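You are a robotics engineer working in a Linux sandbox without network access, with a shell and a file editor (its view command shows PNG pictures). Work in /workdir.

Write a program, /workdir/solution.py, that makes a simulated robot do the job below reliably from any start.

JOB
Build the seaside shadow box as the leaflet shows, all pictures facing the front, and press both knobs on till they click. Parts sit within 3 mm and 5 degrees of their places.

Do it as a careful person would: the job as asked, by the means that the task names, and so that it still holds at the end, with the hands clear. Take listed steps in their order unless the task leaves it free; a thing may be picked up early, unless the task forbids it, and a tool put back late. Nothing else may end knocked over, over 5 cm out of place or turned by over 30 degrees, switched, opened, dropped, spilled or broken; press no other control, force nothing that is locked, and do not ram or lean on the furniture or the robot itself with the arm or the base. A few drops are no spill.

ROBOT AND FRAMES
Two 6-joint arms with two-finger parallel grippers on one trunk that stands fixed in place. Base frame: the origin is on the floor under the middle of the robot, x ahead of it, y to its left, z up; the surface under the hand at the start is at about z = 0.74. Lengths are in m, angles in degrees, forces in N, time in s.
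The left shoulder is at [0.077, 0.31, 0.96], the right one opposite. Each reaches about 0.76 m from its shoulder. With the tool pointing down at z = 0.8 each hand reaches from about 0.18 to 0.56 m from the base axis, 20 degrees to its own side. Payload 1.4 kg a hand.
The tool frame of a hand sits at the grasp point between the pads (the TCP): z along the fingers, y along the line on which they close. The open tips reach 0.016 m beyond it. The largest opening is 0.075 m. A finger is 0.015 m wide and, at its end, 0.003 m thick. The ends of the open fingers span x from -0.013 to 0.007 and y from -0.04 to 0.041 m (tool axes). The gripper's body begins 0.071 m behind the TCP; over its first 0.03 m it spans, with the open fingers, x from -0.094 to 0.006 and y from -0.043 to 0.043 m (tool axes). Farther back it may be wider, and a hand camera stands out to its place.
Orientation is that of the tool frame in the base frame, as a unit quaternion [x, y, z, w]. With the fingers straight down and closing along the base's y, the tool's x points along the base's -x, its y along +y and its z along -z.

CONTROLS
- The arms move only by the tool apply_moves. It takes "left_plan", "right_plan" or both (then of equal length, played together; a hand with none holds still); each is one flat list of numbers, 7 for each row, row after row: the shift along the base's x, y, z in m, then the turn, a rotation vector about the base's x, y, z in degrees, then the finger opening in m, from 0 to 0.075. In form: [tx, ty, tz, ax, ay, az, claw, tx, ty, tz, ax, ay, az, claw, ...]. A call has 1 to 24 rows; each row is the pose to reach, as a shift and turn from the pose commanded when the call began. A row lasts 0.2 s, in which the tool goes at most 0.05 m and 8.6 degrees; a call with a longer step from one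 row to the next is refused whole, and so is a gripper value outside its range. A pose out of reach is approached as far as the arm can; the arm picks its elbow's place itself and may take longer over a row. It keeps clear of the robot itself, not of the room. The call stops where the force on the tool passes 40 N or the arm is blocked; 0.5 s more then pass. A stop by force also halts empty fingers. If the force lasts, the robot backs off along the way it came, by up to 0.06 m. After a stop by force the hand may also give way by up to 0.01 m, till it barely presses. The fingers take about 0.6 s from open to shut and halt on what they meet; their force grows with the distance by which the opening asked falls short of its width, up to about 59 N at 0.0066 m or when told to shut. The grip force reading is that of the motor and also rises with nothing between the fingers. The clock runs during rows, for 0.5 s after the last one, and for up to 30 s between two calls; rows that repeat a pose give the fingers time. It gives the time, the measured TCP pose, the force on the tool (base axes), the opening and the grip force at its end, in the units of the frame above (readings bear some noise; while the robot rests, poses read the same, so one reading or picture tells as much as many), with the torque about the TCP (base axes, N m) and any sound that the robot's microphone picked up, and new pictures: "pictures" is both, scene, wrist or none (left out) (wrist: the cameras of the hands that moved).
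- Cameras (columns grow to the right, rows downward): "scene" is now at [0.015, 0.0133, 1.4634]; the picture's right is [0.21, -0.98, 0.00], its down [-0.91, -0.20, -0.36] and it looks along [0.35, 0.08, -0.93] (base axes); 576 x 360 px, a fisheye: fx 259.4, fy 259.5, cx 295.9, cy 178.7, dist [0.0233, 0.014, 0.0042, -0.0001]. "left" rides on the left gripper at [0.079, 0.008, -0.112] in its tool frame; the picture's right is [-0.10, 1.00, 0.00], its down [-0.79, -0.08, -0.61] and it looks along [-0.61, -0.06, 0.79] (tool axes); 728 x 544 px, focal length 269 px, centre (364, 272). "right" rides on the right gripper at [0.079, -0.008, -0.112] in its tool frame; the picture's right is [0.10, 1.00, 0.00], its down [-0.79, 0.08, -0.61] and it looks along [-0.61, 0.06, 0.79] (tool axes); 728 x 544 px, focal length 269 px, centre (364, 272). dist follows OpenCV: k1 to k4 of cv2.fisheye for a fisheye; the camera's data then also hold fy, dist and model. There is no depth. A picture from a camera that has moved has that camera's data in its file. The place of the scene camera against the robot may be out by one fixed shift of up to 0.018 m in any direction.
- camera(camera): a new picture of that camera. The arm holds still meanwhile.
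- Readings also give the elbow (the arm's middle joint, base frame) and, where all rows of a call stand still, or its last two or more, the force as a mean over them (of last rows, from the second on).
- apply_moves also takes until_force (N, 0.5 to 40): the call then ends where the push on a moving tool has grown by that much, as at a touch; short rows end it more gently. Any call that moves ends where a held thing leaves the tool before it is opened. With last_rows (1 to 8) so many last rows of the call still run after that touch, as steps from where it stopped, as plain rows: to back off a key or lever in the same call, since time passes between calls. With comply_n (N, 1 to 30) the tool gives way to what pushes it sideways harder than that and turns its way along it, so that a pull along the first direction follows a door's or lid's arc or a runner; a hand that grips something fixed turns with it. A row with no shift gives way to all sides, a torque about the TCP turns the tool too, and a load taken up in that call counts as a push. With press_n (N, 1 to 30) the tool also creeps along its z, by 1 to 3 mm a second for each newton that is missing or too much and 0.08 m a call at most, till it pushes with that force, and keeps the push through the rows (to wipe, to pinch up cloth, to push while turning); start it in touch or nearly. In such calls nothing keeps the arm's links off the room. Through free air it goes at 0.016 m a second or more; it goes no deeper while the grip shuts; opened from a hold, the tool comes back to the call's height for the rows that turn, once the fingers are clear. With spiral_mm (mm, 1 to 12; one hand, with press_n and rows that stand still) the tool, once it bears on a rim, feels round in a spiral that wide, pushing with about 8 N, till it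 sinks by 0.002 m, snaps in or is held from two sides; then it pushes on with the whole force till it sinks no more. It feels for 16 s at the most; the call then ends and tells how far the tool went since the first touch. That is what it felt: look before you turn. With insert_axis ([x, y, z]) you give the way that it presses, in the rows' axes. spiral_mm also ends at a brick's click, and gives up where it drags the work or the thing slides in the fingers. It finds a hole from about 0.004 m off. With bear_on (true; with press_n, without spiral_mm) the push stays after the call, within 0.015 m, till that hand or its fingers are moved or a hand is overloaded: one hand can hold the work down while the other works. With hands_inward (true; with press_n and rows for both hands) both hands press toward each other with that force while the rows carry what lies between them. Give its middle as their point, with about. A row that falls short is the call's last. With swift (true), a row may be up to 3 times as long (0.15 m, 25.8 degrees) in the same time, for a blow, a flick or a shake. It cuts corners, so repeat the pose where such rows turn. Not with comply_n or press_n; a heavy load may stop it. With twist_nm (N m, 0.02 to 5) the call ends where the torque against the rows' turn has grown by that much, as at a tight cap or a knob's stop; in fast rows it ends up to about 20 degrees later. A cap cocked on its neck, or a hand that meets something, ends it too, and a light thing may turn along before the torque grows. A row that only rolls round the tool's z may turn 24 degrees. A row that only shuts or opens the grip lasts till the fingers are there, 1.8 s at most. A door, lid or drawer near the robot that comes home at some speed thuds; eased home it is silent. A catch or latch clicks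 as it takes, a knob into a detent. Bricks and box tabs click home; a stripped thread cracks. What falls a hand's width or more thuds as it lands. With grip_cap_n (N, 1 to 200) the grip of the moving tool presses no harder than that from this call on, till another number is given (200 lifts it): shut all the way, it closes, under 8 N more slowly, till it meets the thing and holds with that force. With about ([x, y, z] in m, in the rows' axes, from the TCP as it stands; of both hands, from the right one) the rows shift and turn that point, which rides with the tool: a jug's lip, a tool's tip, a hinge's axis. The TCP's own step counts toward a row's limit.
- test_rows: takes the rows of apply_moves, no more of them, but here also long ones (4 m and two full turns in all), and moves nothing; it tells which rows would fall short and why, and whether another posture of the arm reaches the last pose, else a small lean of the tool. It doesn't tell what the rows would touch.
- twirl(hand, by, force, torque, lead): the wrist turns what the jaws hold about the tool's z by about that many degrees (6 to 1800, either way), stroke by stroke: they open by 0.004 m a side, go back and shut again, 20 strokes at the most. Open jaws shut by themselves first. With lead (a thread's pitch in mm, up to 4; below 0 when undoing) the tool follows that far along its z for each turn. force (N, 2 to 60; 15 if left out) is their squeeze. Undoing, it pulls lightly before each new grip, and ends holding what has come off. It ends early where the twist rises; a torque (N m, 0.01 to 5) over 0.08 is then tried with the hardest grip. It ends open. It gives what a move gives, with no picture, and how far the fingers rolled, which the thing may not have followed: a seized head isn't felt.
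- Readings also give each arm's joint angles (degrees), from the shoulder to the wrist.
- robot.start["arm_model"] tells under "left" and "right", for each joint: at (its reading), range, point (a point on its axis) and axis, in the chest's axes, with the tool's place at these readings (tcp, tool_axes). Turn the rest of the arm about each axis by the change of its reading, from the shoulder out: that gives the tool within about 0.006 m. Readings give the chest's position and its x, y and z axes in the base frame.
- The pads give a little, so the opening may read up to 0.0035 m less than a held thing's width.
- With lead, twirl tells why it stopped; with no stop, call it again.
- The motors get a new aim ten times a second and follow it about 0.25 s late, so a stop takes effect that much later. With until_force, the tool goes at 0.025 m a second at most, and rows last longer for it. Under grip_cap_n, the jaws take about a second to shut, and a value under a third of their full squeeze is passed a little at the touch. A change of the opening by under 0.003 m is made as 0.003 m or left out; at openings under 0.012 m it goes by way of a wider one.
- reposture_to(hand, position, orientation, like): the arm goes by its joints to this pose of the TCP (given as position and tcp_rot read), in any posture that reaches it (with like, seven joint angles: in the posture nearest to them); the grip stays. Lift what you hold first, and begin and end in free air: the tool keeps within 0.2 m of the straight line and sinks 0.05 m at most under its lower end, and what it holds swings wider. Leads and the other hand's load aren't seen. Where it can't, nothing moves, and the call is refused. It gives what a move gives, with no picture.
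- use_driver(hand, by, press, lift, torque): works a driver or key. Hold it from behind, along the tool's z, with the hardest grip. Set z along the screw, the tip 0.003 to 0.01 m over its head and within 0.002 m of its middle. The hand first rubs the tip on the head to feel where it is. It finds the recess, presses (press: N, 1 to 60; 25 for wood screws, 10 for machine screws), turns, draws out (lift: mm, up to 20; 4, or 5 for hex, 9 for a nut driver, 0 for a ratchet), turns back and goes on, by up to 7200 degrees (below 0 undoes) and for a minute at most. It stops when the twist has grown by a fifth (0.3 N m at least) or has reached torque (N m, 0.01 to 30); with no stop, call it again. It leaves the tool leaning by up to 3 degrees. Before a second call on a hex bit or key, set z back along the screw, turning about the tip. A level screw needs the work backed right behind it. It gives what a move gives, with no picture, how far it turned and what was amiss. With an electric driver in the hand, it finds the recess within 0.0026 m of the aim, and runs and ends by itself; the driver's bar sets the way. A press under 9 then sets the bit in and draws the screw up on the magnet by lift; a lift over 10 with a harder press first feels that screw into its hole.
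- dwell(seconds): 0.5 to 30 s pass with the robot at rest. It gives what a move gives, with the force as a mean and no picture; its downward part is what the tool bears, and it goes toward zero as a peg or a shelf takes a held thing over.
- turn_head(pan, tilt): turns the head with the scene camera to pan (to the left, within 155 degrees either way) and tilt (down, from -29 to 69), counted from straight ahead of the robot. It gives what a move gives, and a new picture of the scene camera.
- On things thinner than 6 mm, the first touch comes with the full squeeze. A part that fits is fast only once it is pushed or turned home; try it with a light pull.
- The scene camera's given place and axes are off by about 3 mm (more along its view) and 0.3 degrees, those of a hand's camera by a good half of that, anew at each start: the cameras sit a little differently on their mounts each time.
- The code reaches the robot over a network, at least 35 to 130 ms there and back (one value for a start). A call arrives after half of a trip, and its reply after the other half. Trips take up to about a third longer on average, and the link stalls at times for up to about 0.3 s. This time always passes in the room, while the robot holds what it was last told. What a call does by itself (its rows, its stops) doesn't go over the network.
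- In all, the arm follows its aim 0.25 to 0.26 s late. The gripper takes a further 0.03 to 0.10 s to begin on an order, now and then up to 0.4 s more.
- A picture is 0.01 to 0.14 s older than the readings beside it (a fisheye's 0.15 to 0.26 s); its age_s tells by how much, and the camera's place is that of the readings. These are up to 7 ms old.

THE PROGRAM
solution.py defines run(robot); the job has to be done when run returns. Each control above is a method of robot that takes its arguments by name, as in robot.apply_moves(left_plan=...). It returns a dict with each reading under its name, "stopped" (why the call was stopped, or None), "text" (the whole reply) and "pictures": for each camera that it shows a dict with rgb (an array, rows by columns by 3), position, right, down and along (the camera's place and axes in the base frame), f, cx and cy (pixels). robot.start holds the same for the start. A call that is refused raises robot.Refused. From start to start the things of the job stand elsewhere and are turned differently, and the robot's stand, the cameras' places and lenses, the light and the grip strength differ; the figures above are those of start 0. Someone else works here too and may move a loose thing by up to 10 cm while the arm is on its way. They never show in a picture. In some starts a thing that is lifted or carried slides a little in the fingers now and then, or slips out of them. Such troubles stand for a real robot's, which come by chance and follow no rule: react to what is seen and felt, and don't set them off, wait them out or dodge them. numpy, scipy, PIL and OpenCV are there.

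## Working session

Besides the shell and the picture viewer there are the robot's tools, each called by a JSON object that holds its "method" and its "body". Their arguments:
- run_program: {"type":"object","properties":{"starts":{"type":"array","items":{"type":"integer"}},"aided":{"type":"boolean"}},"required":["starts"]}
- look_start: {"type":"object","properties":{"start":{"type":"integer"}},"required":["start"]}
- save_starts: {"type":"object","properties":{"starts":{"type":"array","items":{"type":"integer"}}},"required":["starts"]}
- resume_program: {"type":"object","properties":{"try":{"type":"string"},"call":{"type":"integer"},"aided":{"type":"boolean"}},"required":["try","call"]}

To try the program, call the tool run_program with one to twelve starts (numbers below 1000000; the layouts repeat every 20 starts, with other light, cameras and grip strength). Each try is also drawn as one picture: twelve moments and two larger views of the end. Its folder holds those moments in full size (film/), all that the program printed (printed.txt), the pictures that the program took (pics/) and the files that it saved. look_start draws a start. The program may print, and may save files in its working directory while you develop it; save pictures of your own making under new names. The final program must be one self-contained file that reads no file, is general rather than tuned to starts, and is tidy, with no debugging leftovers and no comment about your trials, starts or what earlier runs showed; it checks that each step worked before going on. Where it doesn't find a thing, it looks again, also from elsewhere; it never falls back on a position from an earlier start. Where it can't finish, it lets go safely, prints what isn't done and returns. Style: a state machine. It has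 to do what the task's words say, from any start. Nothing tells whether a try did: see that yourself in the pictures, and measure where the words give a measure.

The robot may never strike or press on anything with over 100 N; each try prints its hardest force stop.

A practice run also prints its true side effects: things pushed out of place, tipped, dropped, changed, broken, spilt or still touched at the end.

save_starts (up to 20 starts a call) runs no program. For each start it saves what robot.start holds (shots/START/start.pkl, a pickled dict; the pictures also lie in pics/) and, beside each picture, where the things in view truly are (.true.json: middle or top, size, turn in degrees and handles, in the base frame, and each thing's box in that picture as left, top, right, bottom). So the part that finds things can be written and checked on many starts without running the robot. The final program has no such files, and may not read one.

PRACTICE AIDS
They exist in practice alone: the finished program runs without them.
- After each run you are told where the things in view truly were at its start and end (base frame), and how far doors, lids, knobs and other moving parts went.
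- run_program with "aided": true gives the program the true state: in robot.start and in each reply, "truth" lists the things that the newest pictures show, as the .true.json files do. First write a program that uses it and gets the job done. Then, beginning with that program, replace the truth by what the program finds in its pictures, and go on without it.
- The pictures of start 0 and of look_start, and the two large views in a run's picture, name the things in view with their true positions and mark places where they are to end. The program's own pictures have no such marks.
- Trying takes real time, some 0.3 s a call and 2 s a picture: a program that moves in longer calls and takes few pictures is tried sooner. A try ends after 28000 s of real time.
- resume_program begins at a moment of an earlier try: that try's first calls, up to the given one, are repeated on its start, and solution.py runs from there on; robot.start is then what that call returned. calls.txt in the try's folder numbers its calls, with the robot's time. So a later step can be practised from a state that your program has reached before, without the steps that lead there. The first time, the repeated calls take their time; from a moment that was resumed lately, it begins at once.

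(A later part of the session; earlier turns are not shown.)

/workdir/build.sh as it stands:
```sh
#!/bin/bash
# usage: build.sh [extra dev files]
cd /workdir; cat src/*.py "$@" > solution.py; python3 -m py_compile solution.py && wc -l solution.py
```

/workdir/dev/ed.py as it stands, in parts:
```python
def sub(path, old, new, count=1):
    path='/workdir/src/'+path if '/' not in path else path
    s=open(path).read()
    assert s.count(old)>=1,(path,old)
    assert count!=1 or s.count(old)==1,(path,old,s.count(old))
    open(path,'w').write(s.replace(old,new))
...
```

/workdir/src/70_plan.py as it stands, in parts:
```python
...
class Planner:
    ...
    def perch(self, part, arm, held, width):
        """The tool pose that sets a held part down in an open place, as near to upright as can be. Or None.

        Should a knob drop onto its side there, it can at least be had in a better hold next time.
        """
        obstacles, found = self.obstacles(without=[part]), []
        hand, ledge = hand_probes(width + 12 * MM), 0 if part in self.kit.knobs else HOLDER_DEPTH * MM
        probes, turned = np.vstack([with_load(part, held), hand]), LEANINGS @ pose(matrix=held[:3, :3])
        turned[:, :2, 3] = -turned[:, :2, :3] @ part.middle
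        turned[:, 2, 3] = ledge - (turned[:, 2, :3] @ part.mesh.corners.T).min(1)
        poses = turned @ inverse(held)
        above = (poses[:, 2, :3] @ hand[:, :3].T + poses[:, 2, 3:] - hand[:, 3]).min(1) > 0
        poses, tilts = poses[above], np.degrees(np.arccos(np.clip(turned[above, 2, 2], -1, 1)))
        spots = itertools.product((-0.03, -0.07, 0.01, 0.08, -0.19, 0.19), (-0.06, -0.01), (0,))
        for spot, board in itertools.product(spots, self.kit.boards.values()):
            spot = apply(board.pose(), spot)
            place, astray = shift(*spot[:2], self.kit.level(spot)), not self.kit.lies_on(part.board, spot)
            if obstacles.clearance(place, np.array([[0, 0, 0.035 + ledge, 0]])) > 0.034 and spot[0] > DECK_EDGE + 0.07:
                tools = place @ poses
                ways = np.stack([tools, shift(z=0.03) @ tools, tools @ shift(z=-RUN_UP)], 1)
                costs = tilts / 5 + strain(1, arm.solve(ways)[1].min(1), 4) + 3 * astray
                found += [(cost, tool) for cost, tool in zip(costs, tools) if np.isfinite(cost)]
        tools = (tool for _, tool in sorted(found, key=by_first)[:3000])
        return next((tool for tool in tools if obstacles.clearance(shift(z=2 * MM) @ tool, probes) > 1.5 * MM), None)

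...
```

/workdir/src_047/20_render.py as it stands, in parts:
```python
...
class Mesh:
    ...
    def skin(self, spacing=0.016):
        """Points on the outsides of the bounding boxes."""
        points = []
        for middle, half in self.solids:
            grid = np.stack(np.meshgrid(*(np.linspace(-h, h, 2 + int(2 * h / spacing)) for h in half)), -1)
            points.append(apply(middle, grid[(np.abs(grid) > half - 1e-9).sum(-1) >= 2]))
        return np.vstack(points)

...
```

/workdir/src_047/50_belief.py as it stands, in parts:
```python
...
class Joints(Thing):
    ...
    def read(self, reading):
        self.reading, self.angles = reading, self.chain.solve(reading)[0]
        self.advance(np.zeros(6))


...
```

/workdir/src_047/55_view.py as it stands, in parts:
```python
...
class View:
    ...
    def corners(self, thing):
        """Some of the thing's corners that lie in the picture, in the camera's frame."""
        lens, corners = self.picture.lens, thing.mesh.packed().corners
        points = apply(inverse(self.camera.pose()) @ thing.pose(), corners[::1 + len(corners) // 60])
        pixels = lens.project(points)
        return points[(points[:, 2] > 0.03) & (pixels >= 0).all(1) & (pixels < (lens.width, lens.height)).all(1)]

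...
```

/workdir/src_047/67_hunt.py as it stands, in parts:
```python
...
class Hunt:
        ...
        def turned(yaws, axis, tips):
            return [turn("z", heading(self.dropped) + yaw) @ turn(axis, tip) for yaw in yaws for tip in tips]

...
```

```bash
cd /workdir; cat > /tmp/e.py <<'E'
exec(open('/workdir/dev/ed.py').read())
sub('70_plan.py','(turned[:, 2, :3] @ part.mesh.corners.T).min(1)','(turned[:, 2, :3] @ part.skin[:, :3].T).min(1)')
E
python3 /tmp/e.py; ./build.sh dev/dbg.py dev/drop.py; timeout 500 python3 /tmp/t.py | head -17; cat dev/drop.py; cat dev/rs.sh; cat dev/sm.sh
```

```text
3421 solution.py
047_start246 224 top frame tilt 84 ('left', '(-78 26 5)', 'z(-0.00 -0.34 0.94)', 0.02, '0.040') 0.5s
    perch ('(0.326 -0.366 0.855)', '(0.16 -0.89 -0.42)', 'tilt 95') meeting True 0.2s
047_start244 325 front knob tilt 179 ('right', '(-0 -1 8)', 'z(-0.40 -0.70 0.59)', 0.018000000000000002, '0.038') 1.6s
    perch ('(0.389 -0.302 0.770)', '(0.11 -0.63 -0.77)', 'tilt 86') meeting False 0.0s
047_start244 429 front knob tilt 89 ('right', '(-0 -4 8)', 'z(-0.00 -1.00 -0.00)', 0.018000000000000002, '0.038') 0.6s
    perch ('(0.393 -0.173 0.768)', '(0.13 0.75 -0.64)', 'tilt 40') meeting False 0.0s
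047_start244 450 front knob tilt 89 ('right', '(-0 -2 8)', 'z(-0.23 -0.85 -0.47)', 0.018000000000000002, '0.038') 0.7s
    perch ('(0.393 -0.174 0.768)', '(0.13 0.75 -0.64)', 'tilt 12') meeting False 0.0s
047_start247 251 top frame tilt 78 ('left', '(-55 -49 3)', 'z(0.00 1.00 -0.00)', 0.0058, '0.026') 0.6s
    perch ('(0.329 -0.307 0.815)', '(0.45 -0.78 -0.42)', 'tilt 25') meeting True 0.3s
047_start247 350 front knob tilt 179 ('right', '(-0 1 8)', 'z(-0.21 0.78 0.59)', 0.018000000000000002, '0.038') 1.8s
    perch ('(0.312 -0.336 0.769)', '(-0.11 -0.63 -0.77)', 'tilt 86') meeting False 0.1s
047_start242 344 front knob tilt 90 ('right', '(1 -3 8)', 'z(0.25 -0.95 0.17)', 0.018000000000000002, '0.038') 1.1s
    perch ('(0.326 -0.430 0.769)', '(0.32 0.56 -0.77)', 'tilt 60') meeting False 0.0s
047_start242 459 back knob tilt 177 ('right', '(1 -1 8)', 'z(0.57 -0.57 0.59)', 0.018000000000000002, '0.038') 1.5s
    perch ('(0.325 -0.430 0.771)', '(0.32 0.56 -0.77)', 'tilt 86') meeting False 0.1s
left ('(0.423 0.331 0.780)', '(0.00 -0.00 -1.00)', 'tilt 0')


# ---- development: fault injection (opens the fingers during a carry) ----
RNG = np.random.default_rng(); ARMED = []; OPEN_LAST = [0]; DROPPED = []
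DROP_PARTS = lambda job, part: not part.upright; DROPS = 3; MOST_TIME = 1700; SKIP = 7
_getattr = Spy.__getattr__
def _spy(s, name):
    f = _getattr(s, name)
    def call(**k):
        if name == "apply_moves" and OPEN_LAST[0]:
            key = next(x for x in k if x.endswith("_plan")); plan = np.reshape(k[key], (-1, 7)); plan[-OPEN_LAST[0]:, 6] = JOB[0].held().girth() + 0.008
            k[key] = plan.ravel().tolist(); OPEN_LAST[0] = 0
        return f(**k)
    return call
Spy.__getattr__ = _spy
_send = Arm.send
def _send2(arm, commands, *a, **k):
    if ARMED and arm is ARMED[0] and len(commands) > 3:
        ARMED.clear(); share = RNG.uniform(0.1, 0.85); n = max(3, int(share * len(commands)))
        if n > 12: _send(arm, commands[:n - 6], rest=0); commands, n = commands[n - 6:], 6
        OPEN_LAST[0] = 2
        _send(arm, commands[:n], rest=0); arm.note(arm.robot.dwell(seconds=1.0))
        part = JOB[0].held(); log("DROP", part.name, "share %.2f" % share, f3(part.pose()[:3, 3], 1, 3)); DROPPED.append(part)
        raise Trouble("injected drop")
    return _send(arm, commands, *a, **k)
Arm.send = _send2
_carry = Job.carry
def _carry2(job):
    part = job.held()
    if DROPPED.count(part) < DROPS and DROP_PARTS(job, part): ARMED[:] = [job.arms[part.side]]
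    return _carry(job)
Job.carry = _carry2
def truth_of(part):
    c = [t for t in TRUTH.get("now", []) if t["name"] == TNAME.get(part.name, part.name)]
    return min(c, key=lambda t: np.linalg.norm(part.pose()[:2, 3] - t["centre"][:2]) - (t["tilt"] > 10), default=None)

_give_up = Job.give_up
def _give_up2(job):
    part = job.todo[0]
    log("GIVEUP", part.name, truth_of(part))
    if part not in DROPPED or part is job.kit.lid or len(job.todo) == 1: return _give_up(job)
    _give_up(job); job.todo.remove(part); part.fallen = False; job.states = job.troubles = 0
    if part in job.kit.unknown: job.kit.unknown.remove(part)
    job.belief.put(part, job.kit.leaflet, shift(z=-0.5), IN_SLOT)
    return job.choose
Job.give_up = _give_up2
_tick = Job.tick_off
def _tick2(job, place):
    if job.fitting.part in DROPPED: log("RECOVERED", job.fitting.part.name, vs_truth(job.fitting.part))
    return _tick(job, place)
Job.tick_off = _tick2
_rummage = Job.rummage
def _rummage2(job):
    log("FELL", job.todo[0].name, truth_of(job.todo[0]))
    return _rummage(job)
Job.rummage = _rummage2

wrap_method(Job, "choose", None, lambda j: (_ for _ in ()).throw(KeyboardInterrupt) if time.time() - T0 > MOST_TIME else None)
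_recover = Job.recover
def _recover2(job):
    if job.todo[0].upright and any(x in LAST[0] for x in ("cannot be gripped", "the dropped")): job.troubles = 6
    if "injected" in LAST[0]: job.troubles, job.states = 1, 0
    return _recover(job)
Job.recover = _recover2
LAST = [""]
def _t2(self, *a): _t(self, *a); LAST[0] = a[0]
Trouble.__init__ = _t2
_fit_lean = Crew.fit_lean
Crew.fit_lean = lambda j, v, c: None if c.parent is j.kit.leaflet else _fit_lean(j, v, c)

wrap_method(Job, "__init__", lambda j, r, c, *a: j.todo.__delitem__(slice(SKIP)))
if SKIP: Crew.fit_lean = lambda j, v, c: Match()
#!/bin/bash
for d in runs/$1_start*; do echo "=== $d"; grep -E "DROP|FELL|RECOV|salvage|rummage (T|F)|TROUBLE|Traceback|STATE (hand_over|put_back|make_way)" $d/log.txt | grep -v injected | sed -e "s/'size.*'yaw'/'yaw'/" -e "s/'name': '[a-z ]*', //" -e "s/, 'box.*//" -e "s/'//g" | awk '/rummage False/{n++; next} /DROP/{printf "\n%s DROP %s %s:", $1, $4, $(NF-3); next} /FELL/{s=$0; sub(/.*centre: /,"",s); printf " fell %s", s; next} /rummage True/{s=$0; sub(/.*err/,"err",s); printf " [%d views %s]", n+1, s; n=0; next} /salvage/{s=$0; sub(/.*salvage/,"",s); printf "\n    %s salv%s", $1, s; next} /RECOV/{printf " RECOVERED"; next} {$2=""; printf " |%s", substr($0,1,60)}'; echo; done
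#!/bin/bash
# summary of runs: sm.sh 018
for d in runs/$1_start*; do echo "== $d"; grep -E "STATE insert|STATE drag|lowered|TROUBLE|TEXT|Traceback" $d/log.txt | awk '{ if ($3=="STATE" && $4=="insert") printf "; %s%s:", $5, ($6=="in"?"":substr($6,1,1)); else if ($3=="STATE") printf " [drag]"; else if ($3=="lowered") printf " %s", substr($NF,2); else if ($3=="TROUBLE") printf " !T@%s", $1; else if ($3=="TEXT") printf " %s", (index($0,"snap")?"snap":"txt@" $1); else printf " CRASH"}'; echo; tail -1 $d/log.txt; done
```

```bash
cd /workdir; sed -i 's/DROPS = 3; MOST_TIME = 1700/DROPS = 2; MOST_TIME = 1500/' dev/drop.py; ./build.sh dev/dbg.py dev/drop.py; awk 'length>120' src/*.py; rm -rf src_048; cp -r src src_048
```

```text
3421 solution.py
```

{"method": "run_program", "body": {"starts": [249,250,251,252,253,254,255,256], "aided": true}}

```text
start 249: the program ran to its end; ended at 1344 s after 366 calls; force stops 0; side effects: sb roof on the floor; picture: runs/048_start249/film.png
truly, at the start (base frame, m): shadow box frame middle [0.456, -0.014, 0.8], turned -132.0 degrees; surf cutout middle [0.33, 0.399, 0.76], turned -89.0 degrees; beach hut cutout middle [0.332, 0.252, 0.77], turned -89.0 degrees; boat cutout middle [0.387, 0.253, 0.778], turned -89.0 degrees; wave cutout middle [0.385, 0.4, 0.765], turned -89.0 degrees; pier cutout middle [0.445, 0.413, 0.778], turned -89.0 degrees; lighthouse cutout middle [0.447, 0.243, 0.791], turned -89.0 degrees; big wheel cutout middle [0.446, 0.323, 0.791], turned -89.0 degrees; striped side panel middle [0.52, 0.405, 0.792], turned -89.0 degrees; striped side panel middle [0.522, 0.273, 0.792], turned -89.0 degrees; sky panel middle [0.538, -0.291, 0.792], turned -92.0 degrees; clear pane middle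 [0.483, -0.289, 0.792], turned -92.0 degrees; top frame middle [0.351, -0.222, 0.761], turned -179.0 degrees; corner knob middle [0.313, -0.416, 0.756], turned 60.0 degrees; corner knob middle [0.48, -0.417, 0.756], turned 9.0 degrees; panel board middle [0.422, -0.317, 0.75], turned -92.0 degrees
truly, at the end (base frame, m): shadow box frame middle [0.352, 0.025, 0.8], turned -87.0 degrees; surf cutout middle [0.33, 0.399, 0.76], turned -89.0 degrees; beach hut cutout middle [0.332, 0.252, 0.77], turned -89.0 degrees; boat cutout middle [0.387, 0.253, 0.778], turned -89.0 degrees; wave cutout middle [0.385, 0.4, 0.765], turned -89.0 degrees; pier cutout middle [0.445, 0.413, 0.778], turned -89.0 degrees; lighthouse cutout middle [0.447, 0.243, 0.791], turned -89.0 degrees; big wheel cutout middle [0.446, 0.323, 0.791], turned -89.0 degrees; striped side panel middle [0.357, -0.057, 0.798], turned -177.0 degrees; striped side panel middle [0.347, 0.107, 0.798], turned 3.0 degrees; sky panel middle [0.408, 0.028, 0.798], turned -87.0 degrees; clear pane middle [0.295, 0.021, 0.798], turned -87.0 degrees; top frame middle [-0.605, -1.033, 0.014], turned -63.0 degrees; corner knob middle [0.313, -0.416, 0.756], turned 60.0 degrees; corner knob middle [0.48, -0.417, 0.756], turned 9.0 degrees; cutout board middle [0.436, 0.338, 0.75], turned -89.0 degrees
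Trouble: injected drop.
Trouble: injected drop.
Trouble: the dropped top frame is not in sight.
Trouble: the top frame is not in sight.
Trouble: the dropped top frame is not in sight.
Trouble: the top frame is not in sight.
Trouble: the dropped top frame is not in sight.
Not done: top frame, front knob, back knob.
left: 3 real 1461 s

start 250: the program ran to its end; ended at 1102 s after 477 calls; force stops 0; side effects: none; picture: runs/048_start250/film.png
truly, at the start (base frame, m): shadow box frame middle [0.469, -0.101, 0.8], turned 57.0 degrees; surf cutout middle [0.373, 0.266, 0.76], turned -89.0 degrees; beach hut cutout middle [0.375, 0.119, 0.77], turned -89.0 degrees; boat cutout middle [0.43, 0.119, 0.778], turned -89.0 degrees; wave cutout middle [0.428, 0.266, 0.765], turned -89.0 degrees; pier cutout middle [0.488, 0.28, 0.778], turned -89.0 degrees; lighthouse cutout middle [0.49, 0.11, 0.791], turned -89.0 degrees; big wheel cutout middle [0.489, 0.19, 0.791], turned -89.0 degrees; striped side panel middle [0.563, 0.272, 0.792], turned -89.0 degrees; striped side panel middle [0.565, 0.14, 0.792], turned -89.0 degrees; sky panel middle [0.575, -0.397, 0.792], turned -89.0 degrees; clear pane middle [0.52, -0.399, 0.792], turned -89.0 degrees; top frame middle [0.4, -0.326, 0.761], turned 77.0 degrees; corner knob middle [0.379, -0.537, 0.756], turned -89.0 degrees; corner knob middle [0.488, -0.516, 0.756], turned 39.0 degrees; panel board middle [0.461, -0.43, 0.75], turned -89.0 degrees
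truly, at the end (base frame, m): shadow box frame middle [0.412, -0.078, 0.8], turned 53.0 degrees; surf cutout middle [0.346, 0.266, 0.76], turned -89.0 degrees; beach hut cutout middle [0.349, 0.119, 0.77], turned -88.0 degrees; boat cutout middle [0.404, 0.12, 0.778], turned -89.0 degrees; wave cutout middle [0.401, 0.267, 0.765], turned -89.0 degrees; pier cutout middle [0.461, 0.281, 0.778], turned -89.0 degrees; lighthouse cutout middle [0.465, 0.112, 0.791], turned -89.0 degrees; big wheel cutout middle [0.463, 0.192, 0.791], turned -88.0 degrees; striped side panel middle [0.462, -0.013, 0.798], turned -37.0 degrees; striped side panel middle [0.362, -0.144, 0.798], turned -37.0 degrees; sky panel middle [0.367, -0.044, 0.798], turned 53.0 degrees; clear pane middle [0.456, -0.112, 0.798], turned 53.0 degrees; top frame middle [0.412, -0.077, 0.858], turned 53.0 degrees; corner knob middle [0.406, -0.175, 0.859], turned 33.0 degrees; panel board middle [0.449, -0.43, 0.75], turned -89.0 degrees
Trouble: injected drop.
Trouble: injected drop.
Trouble: injected drop.
Trouble: injected drop.
Trouble: injected drop.
Trouble: injected drop.
The shadow box is built, and both knobs have clicked.
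left: 0 real 1068 s

start 251: the program ran to its end; ended at 1062 s after 423 calls; force stops 0; side effects: none; picture: runs/048_start251/film.png
truly, at the start (base frame, m): shadow box frame middle [0.479, -0.038, 0.8], turned -143.0 degrees; surf cutout middle [0.331, 0.301, 0.76], turned -86.0 degrees; beach hut cutout middle [0.342, 0.155, 0.77], turned -86.0 degrees; boat cutout middle [0.397, 0.159, 0.778], turned -86.0 degrees; wave cutout middle [0.386, 0.305, 0.765], turned -86.0 degrees; pier cutout middle [0.445, 0.323, 0.778], turned -86.0 degrees; lighthouse cutout middle [0.458, 0.153, 0.791], turned -86.0 degrees; big wheel cutout middle [0.452, 0.233, 0.791], turned -86.0 degrees; striped side panel middle [0.52, 0.32, 0.792], turned -86.0 degrees; striped side panel middle [0.53, 0.188, 0.792], turned -86.0 degrees; sky panel middle [0.55, -0.315, 0.792], turned -88.0 degrees; clear pane middle [0.495, -0.317, 0.792], turned -88.0 degrees; top frame middle [0.368, -0.277, 0.767], turned 148.0 degrees; corner knob middle [0.383, -0.443, 0.756], turned 168.0 degrees; corner knob middle [0.525, -0.453, 0.756], turned 142.0 degrees; panel board middle [0.436, -0.349, 0.75], turned -88.0 degrees
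truly, at the end (base frame, m): shadow box frame middle [0.478, -0.038, 0.8], turned -142.0 degrees; surf cutout middle [0.331, 0.301, 0.76], turned -86.0 degrees; beach hut cutout middle [0.342, 0.155, 0.77], turned -86.0 degrees; boat cutout middle [0.397, 0.159, 0.778], turned -86.0 degrees; wave cutout middle [0.386, 0.305, 0.765], turned -86.0 degrees; pier cutout middle [0.445, 0.323, 0.778], turned -86.0 degrees; lighthouse cutout middle [0.458, 0.153, 0.791], turned -86.0 degrees; big wheel cutout middle [0.452, 0.233, 0.791], turned -86.0 degrees; striped side panel middle [0.413, -0.087, 0.798], turned -52.0 degrees; striped side panel middle [0.544, 0.012, 0.798], turned -52.0 degrees; sky panel middle [0.513, -0.082, 0.798], turned -143.0 degrees; clear pane middle [0.444, 0.007, 0.798], turned -142.0 degrees; top frame middle [0.479, -0.038, 0.858], turned -143.0 degrees; corner knob middle [0.554, -0.03, 0.763], turned -9.0 degrees; shadow box leaflet middle [0.731, -0.047, 0.873], turned -84.0 degrees; panel board middle [0.436, -0.349, 0.75], turned -88.0 degrees
Trouble: injected drop.
Trouble: injected drop.
Trouble: injected drop.
Trouble: the dropped front knob is not in sight.
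Trouble: injected drop.
Trouble: the dropped front knob is not in sight.
Trouble: the front knob is not seen in the fingers.
lution.py", line 3404, in _rummage2
    return _rummage(job)
  File "solution.py", line 3260, in g
    r = f(self, *a, **k)
  File "solution.py", line 2898, in rummage
    place = hunt.take(self.look(arm, kit.nearest(hunt.place))[0])
  File "solution.py", line 3260, in g
    r = f(self, *a, **k)
  File "solution.py", line 1827, in take
    known = [part.board.pose() @ part.holder, self.kit.box.pose() @ part.seat]
             ~~~~~~~~~~~~~~~~~~^~~~~~~~~~~~~
ValueError: matmul: Input operand 1 does not have enough dimensions (has 0, gufunc core with signature (n?,k),(k,m?)->(n?,m?) requires 1)

left: 1 real 1013 s

start 252: the program ran to its end; ended at 1347 s after 542 calls; force stops 0; side effects: none; picture: runs/048_start252/film.png
truly, at the start (base frame, m): shadow box frame middle [0.496, -0.003, 0.8], turned -161.0 degrees; surf cutout middle [0.34, 0.369, 0.76], turned -88.0 degrees; beach hut cutout middle [0.345, 0.222, 0.77], turned -88.0 degrees; boat cutout middle [0.4, 0.224, 0.778], turned -88.0 degrees; wave cutout middle [0.395, 0.371, 0.765], turned -88.0 degrees; pier cutout middle [0.455, 0.386, 0.778], turned -88.0 degrees; lighthouse cutout middle [0.461, 0.216, 0.791], turned -88.0 degrees; big wheel cutout middle [0.458, 0.296, 0.791], turned -88.0 degrees; striped side panel middle [0.53, 0.379, 0.792], turned -88.0 degrees; striped side panel middle [0.535, 0.248, 0.792], turned -88.0 degrees; sky panel middle [0.531, -0.314, 0.792], turned -93.0 degrees; clear pane middle [0.476, -0.311, 0.792], turned -93.0 degrees; top frame middle [0.316, -0.233, 0.765], turned 9.0 degrees; corner knob middle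 [0.323, -0.437, 0.756], turned -93.0 degrees; corner knob middle [0.372, -0.457, 0.756], turned -25.0 degrees; cutout board middle [0.447, 0.311, 0.75], turned -88.0 degrees
truly, at the end (base frame, m): shadow box frame middle [0.389, -0.033, 0.8], turned -158.0 degrees; surf cutout middle [0.34, 0.369, 0.76], turned -88.0 degrees; beach hut cutout middle [0.345, 0.222, 0.77], turned -88.0 degrees; boat cutout middle [0.4, 0.224, 0.778], turned -88.0 degrees; wave cutout middle [0.395, 0.371, 0.765], turned -88.0 degrees; pier cutout middle [0.455, 0.386, 0.778], turned -88.0 degrees; lighthouse cutout middle [0.461, 0.216, 0.791], turned -88.0 degrees; big wheel cutout middle [0.458, 0.296, 0.791], turned -88.0 degrees; striped side panel middle [0.313, -0.064, 0.798], turned 112.0 degrees; striped side panel middle [0.465, -0.002, 0.798], turned -68.0 degrees; sky panel middle [0.41, -0.085, 0.798], turned -158.0 degrees; clear pane middle [0.367, 0.019, 0.798], turned -158.0 degrees; top frame middle [0.389, -0.032, 0.858], turned 22.0 degrees; corner knob middle [0.334, -0.114, 0.859], turned -81.0 degrees; panel board middle [0.414, -0.337, 0.75], turned -93.0 degrees; cutout board middle [0.447, 0.311, 0.75], turned -88.0 degrees
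Trouble: injected drop.
Trouble: injected drop.
Trouble: injected drop.
Trouble: injected drop.
Trouble: injected drop.
Trouble: the back knob is not in sight.
Trouble: injected drop.
The shadow box is built, and both knobs have clicked.
left: 0 real 1224 s

start 253: the program ran to its end; ended at 1624 s after 587 calls; force stops 0; side effects: sb knob1 on the floor; picture: runs/048_start253/film.png
truly, at the start (base frame, m): shadow box frame middle [0.45, 0.072, 0.8], turned -158.0 degrees; surf cutout middle [0.322, 0.386, 0.76], turned -87.0 degrees; beach hut cutout middle [0.328, 0.239, 0.77], turned -87.0 degrees; boat cutout middle [0.383, 0.242, 0.778], turned -87.0 degrees; wave cutout middle [0.377, 0.388, 0.765], turned -87.0 degrees; pier cutout middle [0.436, 0.404, 0.778], turned -87.0 degrees; lighthouse cutout middle [0.444, 0.234, 0.791], turned -87.0 degrees; big wheel cutout middle [0.44, 0.314, 0.791], turned -87.0 degrees; striped side panel middle [0.511, 0.399, 0.792], turned -87.0 degrees; striped side panel middle [0.517, 0.267, 0.792], turned -87.0 degrees; sky panel middle [0.517, -0.189, 0.792], turned -91.0 degrees; clear pane middle [0.462, -0.189, 0.792], turned -91.0 degrees; top frame middle [0.298, -0.149, 0.765], turned 84.0 degrees; corner knob middle [0.316, -0.322, 0.756], turned -91.0 degrees; corner knob middle [0.41, -0.307, 0.756], turned -78.0 degrees; cutout board middle [0.429, 0.329, 0.75], turned -87.0 degrees
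truly, at the end (base frame, m): shadow box frame middle [0.328, 0.054, 0.8], turned -97.0 degrees; surf cutout middle [0.322, 0.386, 0.76], turned -87.0 degrees; beach hut cutout middle [0.328, 0.239, 0.77], turned -87.0 degrees; boat cutout middle [0.383, 0.242, 0.778], turned -87.0 degrees; wave cutout middle [0.377, 0.388, 0.765], turned -87.0 degrees; pier cutout middle [0.436, 0.404, 0.778], turned -87.0 degrees; lighthouse cutout middle [0.444, 0.234, 0.791], turned -87.0 degrees; big wheel cutout middle [0.44, 0.314, 0.791], turned -87.0 degrees; striped side panel middle [0.318, -0.027, 0.798], turned 173.0 degrees; striped side panel middle [0.339, 0.136, 0.798], turned 173.0 degrees; sky panel middle [0.384, 0.046, 0.798], turned -97.0 degrees; clear pane middle [0.272, 0.061, 0.798], turned -97.0 degrees; top frame middle [0.329, 0.054, 0.858], turned 83.0 degrees; corner knob middle [0.372, -0.033, 0.859], turned -63.0 degrees; cutout board middle [0.429, 0.329, 0.75], turned -87.0 degrees; red tape gun middle [0.449, -0.628, 0.769], turned 0.0 degrees
truly, parts that move: brown carton left bottom flap turns from 90 (shut) to 0 (open) degrees: 0 at the start, 0 to 0 on the way, 0 at the end
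Trouble: injected drop.
Trouble: injected drop.
Trouble: injected drop.
Trouble: injected drop.
Trouble: the dropped front knob is not in sight.
Trouble: the dropped front knob is not in sight.
Trouble: the dropped front knob is not in sight.
Trouble: the dropped front knob is not in sight.
Trouble: the dropped front knob is not in sight.
Not done: front knob, back knob.
Trouble: injected drop.
Trouble: injected drop.
The shadow box is built, and both knobs have clicked.
left: 0 real 1320 s

start 254: the program ran to its end; ended at 1202 s after 469 calls; force stops 0; side effects: none; picture: runs/048_start254/film.png
truly, at the start (base frame, m): shadow box frame middle [0.458, -0.132, 0.8], turned 50.0 degrees; surf cutout middle [0.327, 0.278, 0.76], turned -92.0 degrees; beach hut cutout middle [0.321, 0.131, 0.77], turned -92.0 degrees; boat cutout middle [0.376, 0.129, 0.778], turned -92.0 degrees; wave cutout middle [0.382, 0.276, 0.765], turned -92.0 degrees; pier cutout middle [0.442, 0.286, 0.778], turned -92.0 degrees; lighthouse cutout middle [0.435, 0.116, 0.791], turned -92.0 degrees; big wheel cutout middle [0.439, 0.196, 0.791], turned -92.0 degrees; striped side panel middle [0.517, 0.274, 0.792], turned -92.0 degrees; striped side panel middle [0.512, 0.142, 0.792], turned -92.0 degrees; sky panel middle [0.538, -0.412, 0.792], turned -88.0 degrees; clear pane middle [0.483, -0.414, 0.792], turned -88.0 degrees; top frame middle [0.308, -0.432, 0.767], turned 80.0 degrees; corner knob middle [0.444, -0.566, 0.756], turned -177.0 degrees; corner knob middle [0.495, -0.546, 0.756], turned 161.0 degrees; cutout board middle [0.429, 0.212, 0.75], turned -92.0 degrees
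truly, at the end (base frame, m): shadow box frame middle [0.386, -0.1, 0.8], turned 45.0 degrees; surf cutout middle [0.327, 0.278, 0.76], turned -92.0 degrees; beach hut cutout middle [0.321, 0.131, 0.77], turned -92.0 degrees; boat cutout middle [0.376, 0.129, 0.778], turned -92.0 degrees; wave cutout middle [0.382, 0.276, 0.765], turned -92.0 degrees; pier cutout middle [0.442, 0.286, 0.778], turned -92.0 degrees; lighthouse cutout middle [0.435, 0.116, 0.791], turned -92.0 degrees; big wheel cutout middle [0.439, 0.196, 0.791], turned -92.0 degrees; striped side panel middle [0.445, -0.042, 0.798], turned -45.0 degrees; striped side panel middle [0.329, -0.159, 0.798], turned -45.0 degrees; sky panel middle [0.347, -0.061, 0.798], turned 45.0 degrees; clear pane middle [0.426, -0.14, 0.798], turned 45.0 degrees; top frame middle [0.386, -0.101, 0.858], turned -135.0 degrees; corner knob middle [0.404, -0.005, 0.859], turned -43.0 degrees; corner knob middle [0.391, -0.227, 0.748], turned 68.0 degrees; panel board middle [0.424, -0.446, 0.75], turned -88.0 degrees
Trouble: injected drop.
Trouble: injected drop.
Trouble: injected drop.
Trouble: injected drop.
Trouble: the front knob is not in sight.
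Trouble: the front knob is not in sight.
Trouble: the front knob is not in sight.
Trouble: the front knob is not in sight.
Trouble: the front knob is not in sight.
Not done: front knob, back knob.
Trouble: injected drop.
Trouble: injected drop.
The shadow box is built, and both knobs have clicked.
left: 0 real 1122 s

start 255: the program ran to its end; ended at 1485 s after 630 calls; force stops 0; side effects: none; picture: runs/048_start255/film.png
truly, at the start (base frame, m): shadow box frame middle [0.511, -0.025, 0.8], turned -19.0 degrees; surf cutout middle [0.372, 0.322, 0.76], turned -87.0 degrees; beach hut cutout middle [0.38, 0.175, 0.77], turned -87.0 degrees; boat cutout middle [0.435, 0.178, 0.778], turned -87.0 degrees; wave cutout middle [0.427, 0.324, 0.765], turned -87.0 degrees; pier cutout middle [0.487, 0.34, 0.778], turned -87.0 degrees; lighthouse cutout middle [0.495, 0.171, 0.791], turned -87.0 degrees; big wheel cutout middle [0.491, 0.25, 0.791], turned -87.0 degrees; striped side panel middle [0.562, 0.335, 0.792], turned -87.0 degrees; striped side panel middle [0.569, 0.203, 0.792], turned -87.0 degrees; sky panel middle [0.605, -0.3, 0.792], turned -90.0 degrees; clear pane middle [0.55, -0.3, 0.792], turned -90.0 degrees; top frame middle [0.407, -0.244, 0.761], turned -6.0 degrees; corner knob middle [0.412, -0.416, 0.756], turned -23.0 degrees; corner knob middle [0.566, -0.418, 0.756], turned 48.0 degrees; panel board middle [0.49, -0.33, 0.75], turned -90.0 degrees
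truly, at the end (base frame, m): shadow box frame middle [0.432, -0.023, 0.8], turned 38.0 degrees; surf cutout middle [0.372, 0.322, 0.76], turned -87.0 degrees; beach hut cutout middle [0.38, 0.175, 0.77], turned -87.0 degrees; boat cutout middle [0.435, 0.178, 0.778], turned -87.0 degrees; wave cutout middle [0.427, 0.324, 0.765], turned -87.0 degrees; pier cutout middle [0.487, 0.34, 0.778], turned -87.0 degrees; lighthouse cutout middle [0.495, 0.171, 0.791], turned -87.0 degrees; big wheel cutout middle [0.491, 0.25, 0.791], turned -87.0 degrees; striped side panel middle [0.496, 0.029, 0.798], turned 128.0 degrees; striped side panel middle [0.368, -0.074, 0.798], turned -52.0 degrees; sky panel middle [0.397, 0.021, 0.798], turned 38.0 degrees; clear pane middle [0.467, -0.067, 0.798], turned 38.0 degrees; top frame middle [0.432, -0.022, 0.858], turned 38.0 degrees; corner knob middle [0.403, -0.115, 0.859], turned -3.0 degrees; corner knob middle [0.461, 0.07, 0.859], turned 129.0 degrees; panel board middle [0.491, -0.329, 0.75], turned -90.0 degrees
Trouble: injected drop.
Trouble: injected drop.
Trouble: injected drop.
Trouble: injected drop.
Trouble: injected drop.
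Trouble: injected drop.
The shadow box is built, and both knobs have clicked.
left: 0 real 1330 s

start 256: the program ran to its end; ended at 1129 s after 473 calls; force stops 0; side effects: none; picture: runs/048_start256/film.png
truly, at the start (base frame, m): shadow box frame middle [0.494, -0.031, 0.8], turned -92.0 degrees; surf cutout middle [0.339, 0.338, 0.76], turned -94.0 degrees; beach hut cutout middle [0.328, 0.191, 0.77], turned -94.0 degrees; boat cutout middle [0.383, 0.187, 0.778], turned -94.0 degrees; wave cutout middle [0.393, 0.334, 0.765], turned -94.0 degrees; pier cutout middle [0.454, 0.342, 0.778], turned -94.0 degrees; lighthouse cutout middle [0.442, 0.173, 0.791], turned -94.0 degrees; big wheel cutout middle [0.448, 0.253, 0.791], turned -94.0 degrees; striped side panel middle [0.528, 0.328, 0.792], turned -94.0 degrees; striped side panel middle [0.519, 0.196, 0.792], turned -94.0 degrees; sky panel middle [0.531, -0.339, 0.792], turned -93.0 degrees; clear pane middle [0.476, -0.337, 0.792], turned -93.0 degrees; top frame middle [0.356, -0.332, 0.77], turned -93.0 degrees; corner knob middle [0.381, -0.448, 0.756], turned 53.0 degrees; corner knob middle [0.425, -0.452, 0.756], turned -111.0 degrees; panel board middle [0.415, -0.364, 0.75], turned -93.0 degrees
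truly, at the end (base frame, m): shadow box frame middle [0.356, -0.032, 0.8], turned -98.0 degrees; surf cutout middle [0.338, 0.338, 0.76], turned -94.0 degrees; beach hut cutout middle [0.328, 0.191, 0.77], turned -94.0 degrees; boat cutout middle [0.383, 0.187, 0.778], turned -94.0 degrees; wave cutout middle [0.393, 0.334, 0.765], turned -94.0 degrees; pier cutout middle [0.454, 0.342, 0.778], turned -94.0 degrees; lighthouse cutout middle [0.442, 0.173, 0.791], turned -94.0 degrees; big wheel cutout middle [0.448, 0.253, 0.791], turned -94.0 degrees; striped side panel middle [0.344, -0.114, 0.798], turned 172.0 degrees; striped side panel middle [0.367, 0.05, 0.798], turned -8.0 degrees; sky panel middle [0.411, -0.039, 0.798], turned -98.0 degrees; clear pane middle [0.299, -0.025, 0.798], turned -98.0 degrees; top frame middle [0.356, -0.031, 0.858], turned 82.0 degrees; corner knob middle [0.312, 0.055, 0.859], turned -83.0 degrees; corner knob middle [0.399, -0.119, 0.859], turned -127.0 degrees; panel board middle [0.415, -0.364, 0.75], turned -93.0 degrees
Trouble: injected drop.
Trouble: injected drop.
Trouble: injected drop.
Trouble: injected drop.
Trouble: injected drop.
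Trouble: injected drop.
The shadow box is built, and both knobs have clicked.
left: 0 real 1079 s
```

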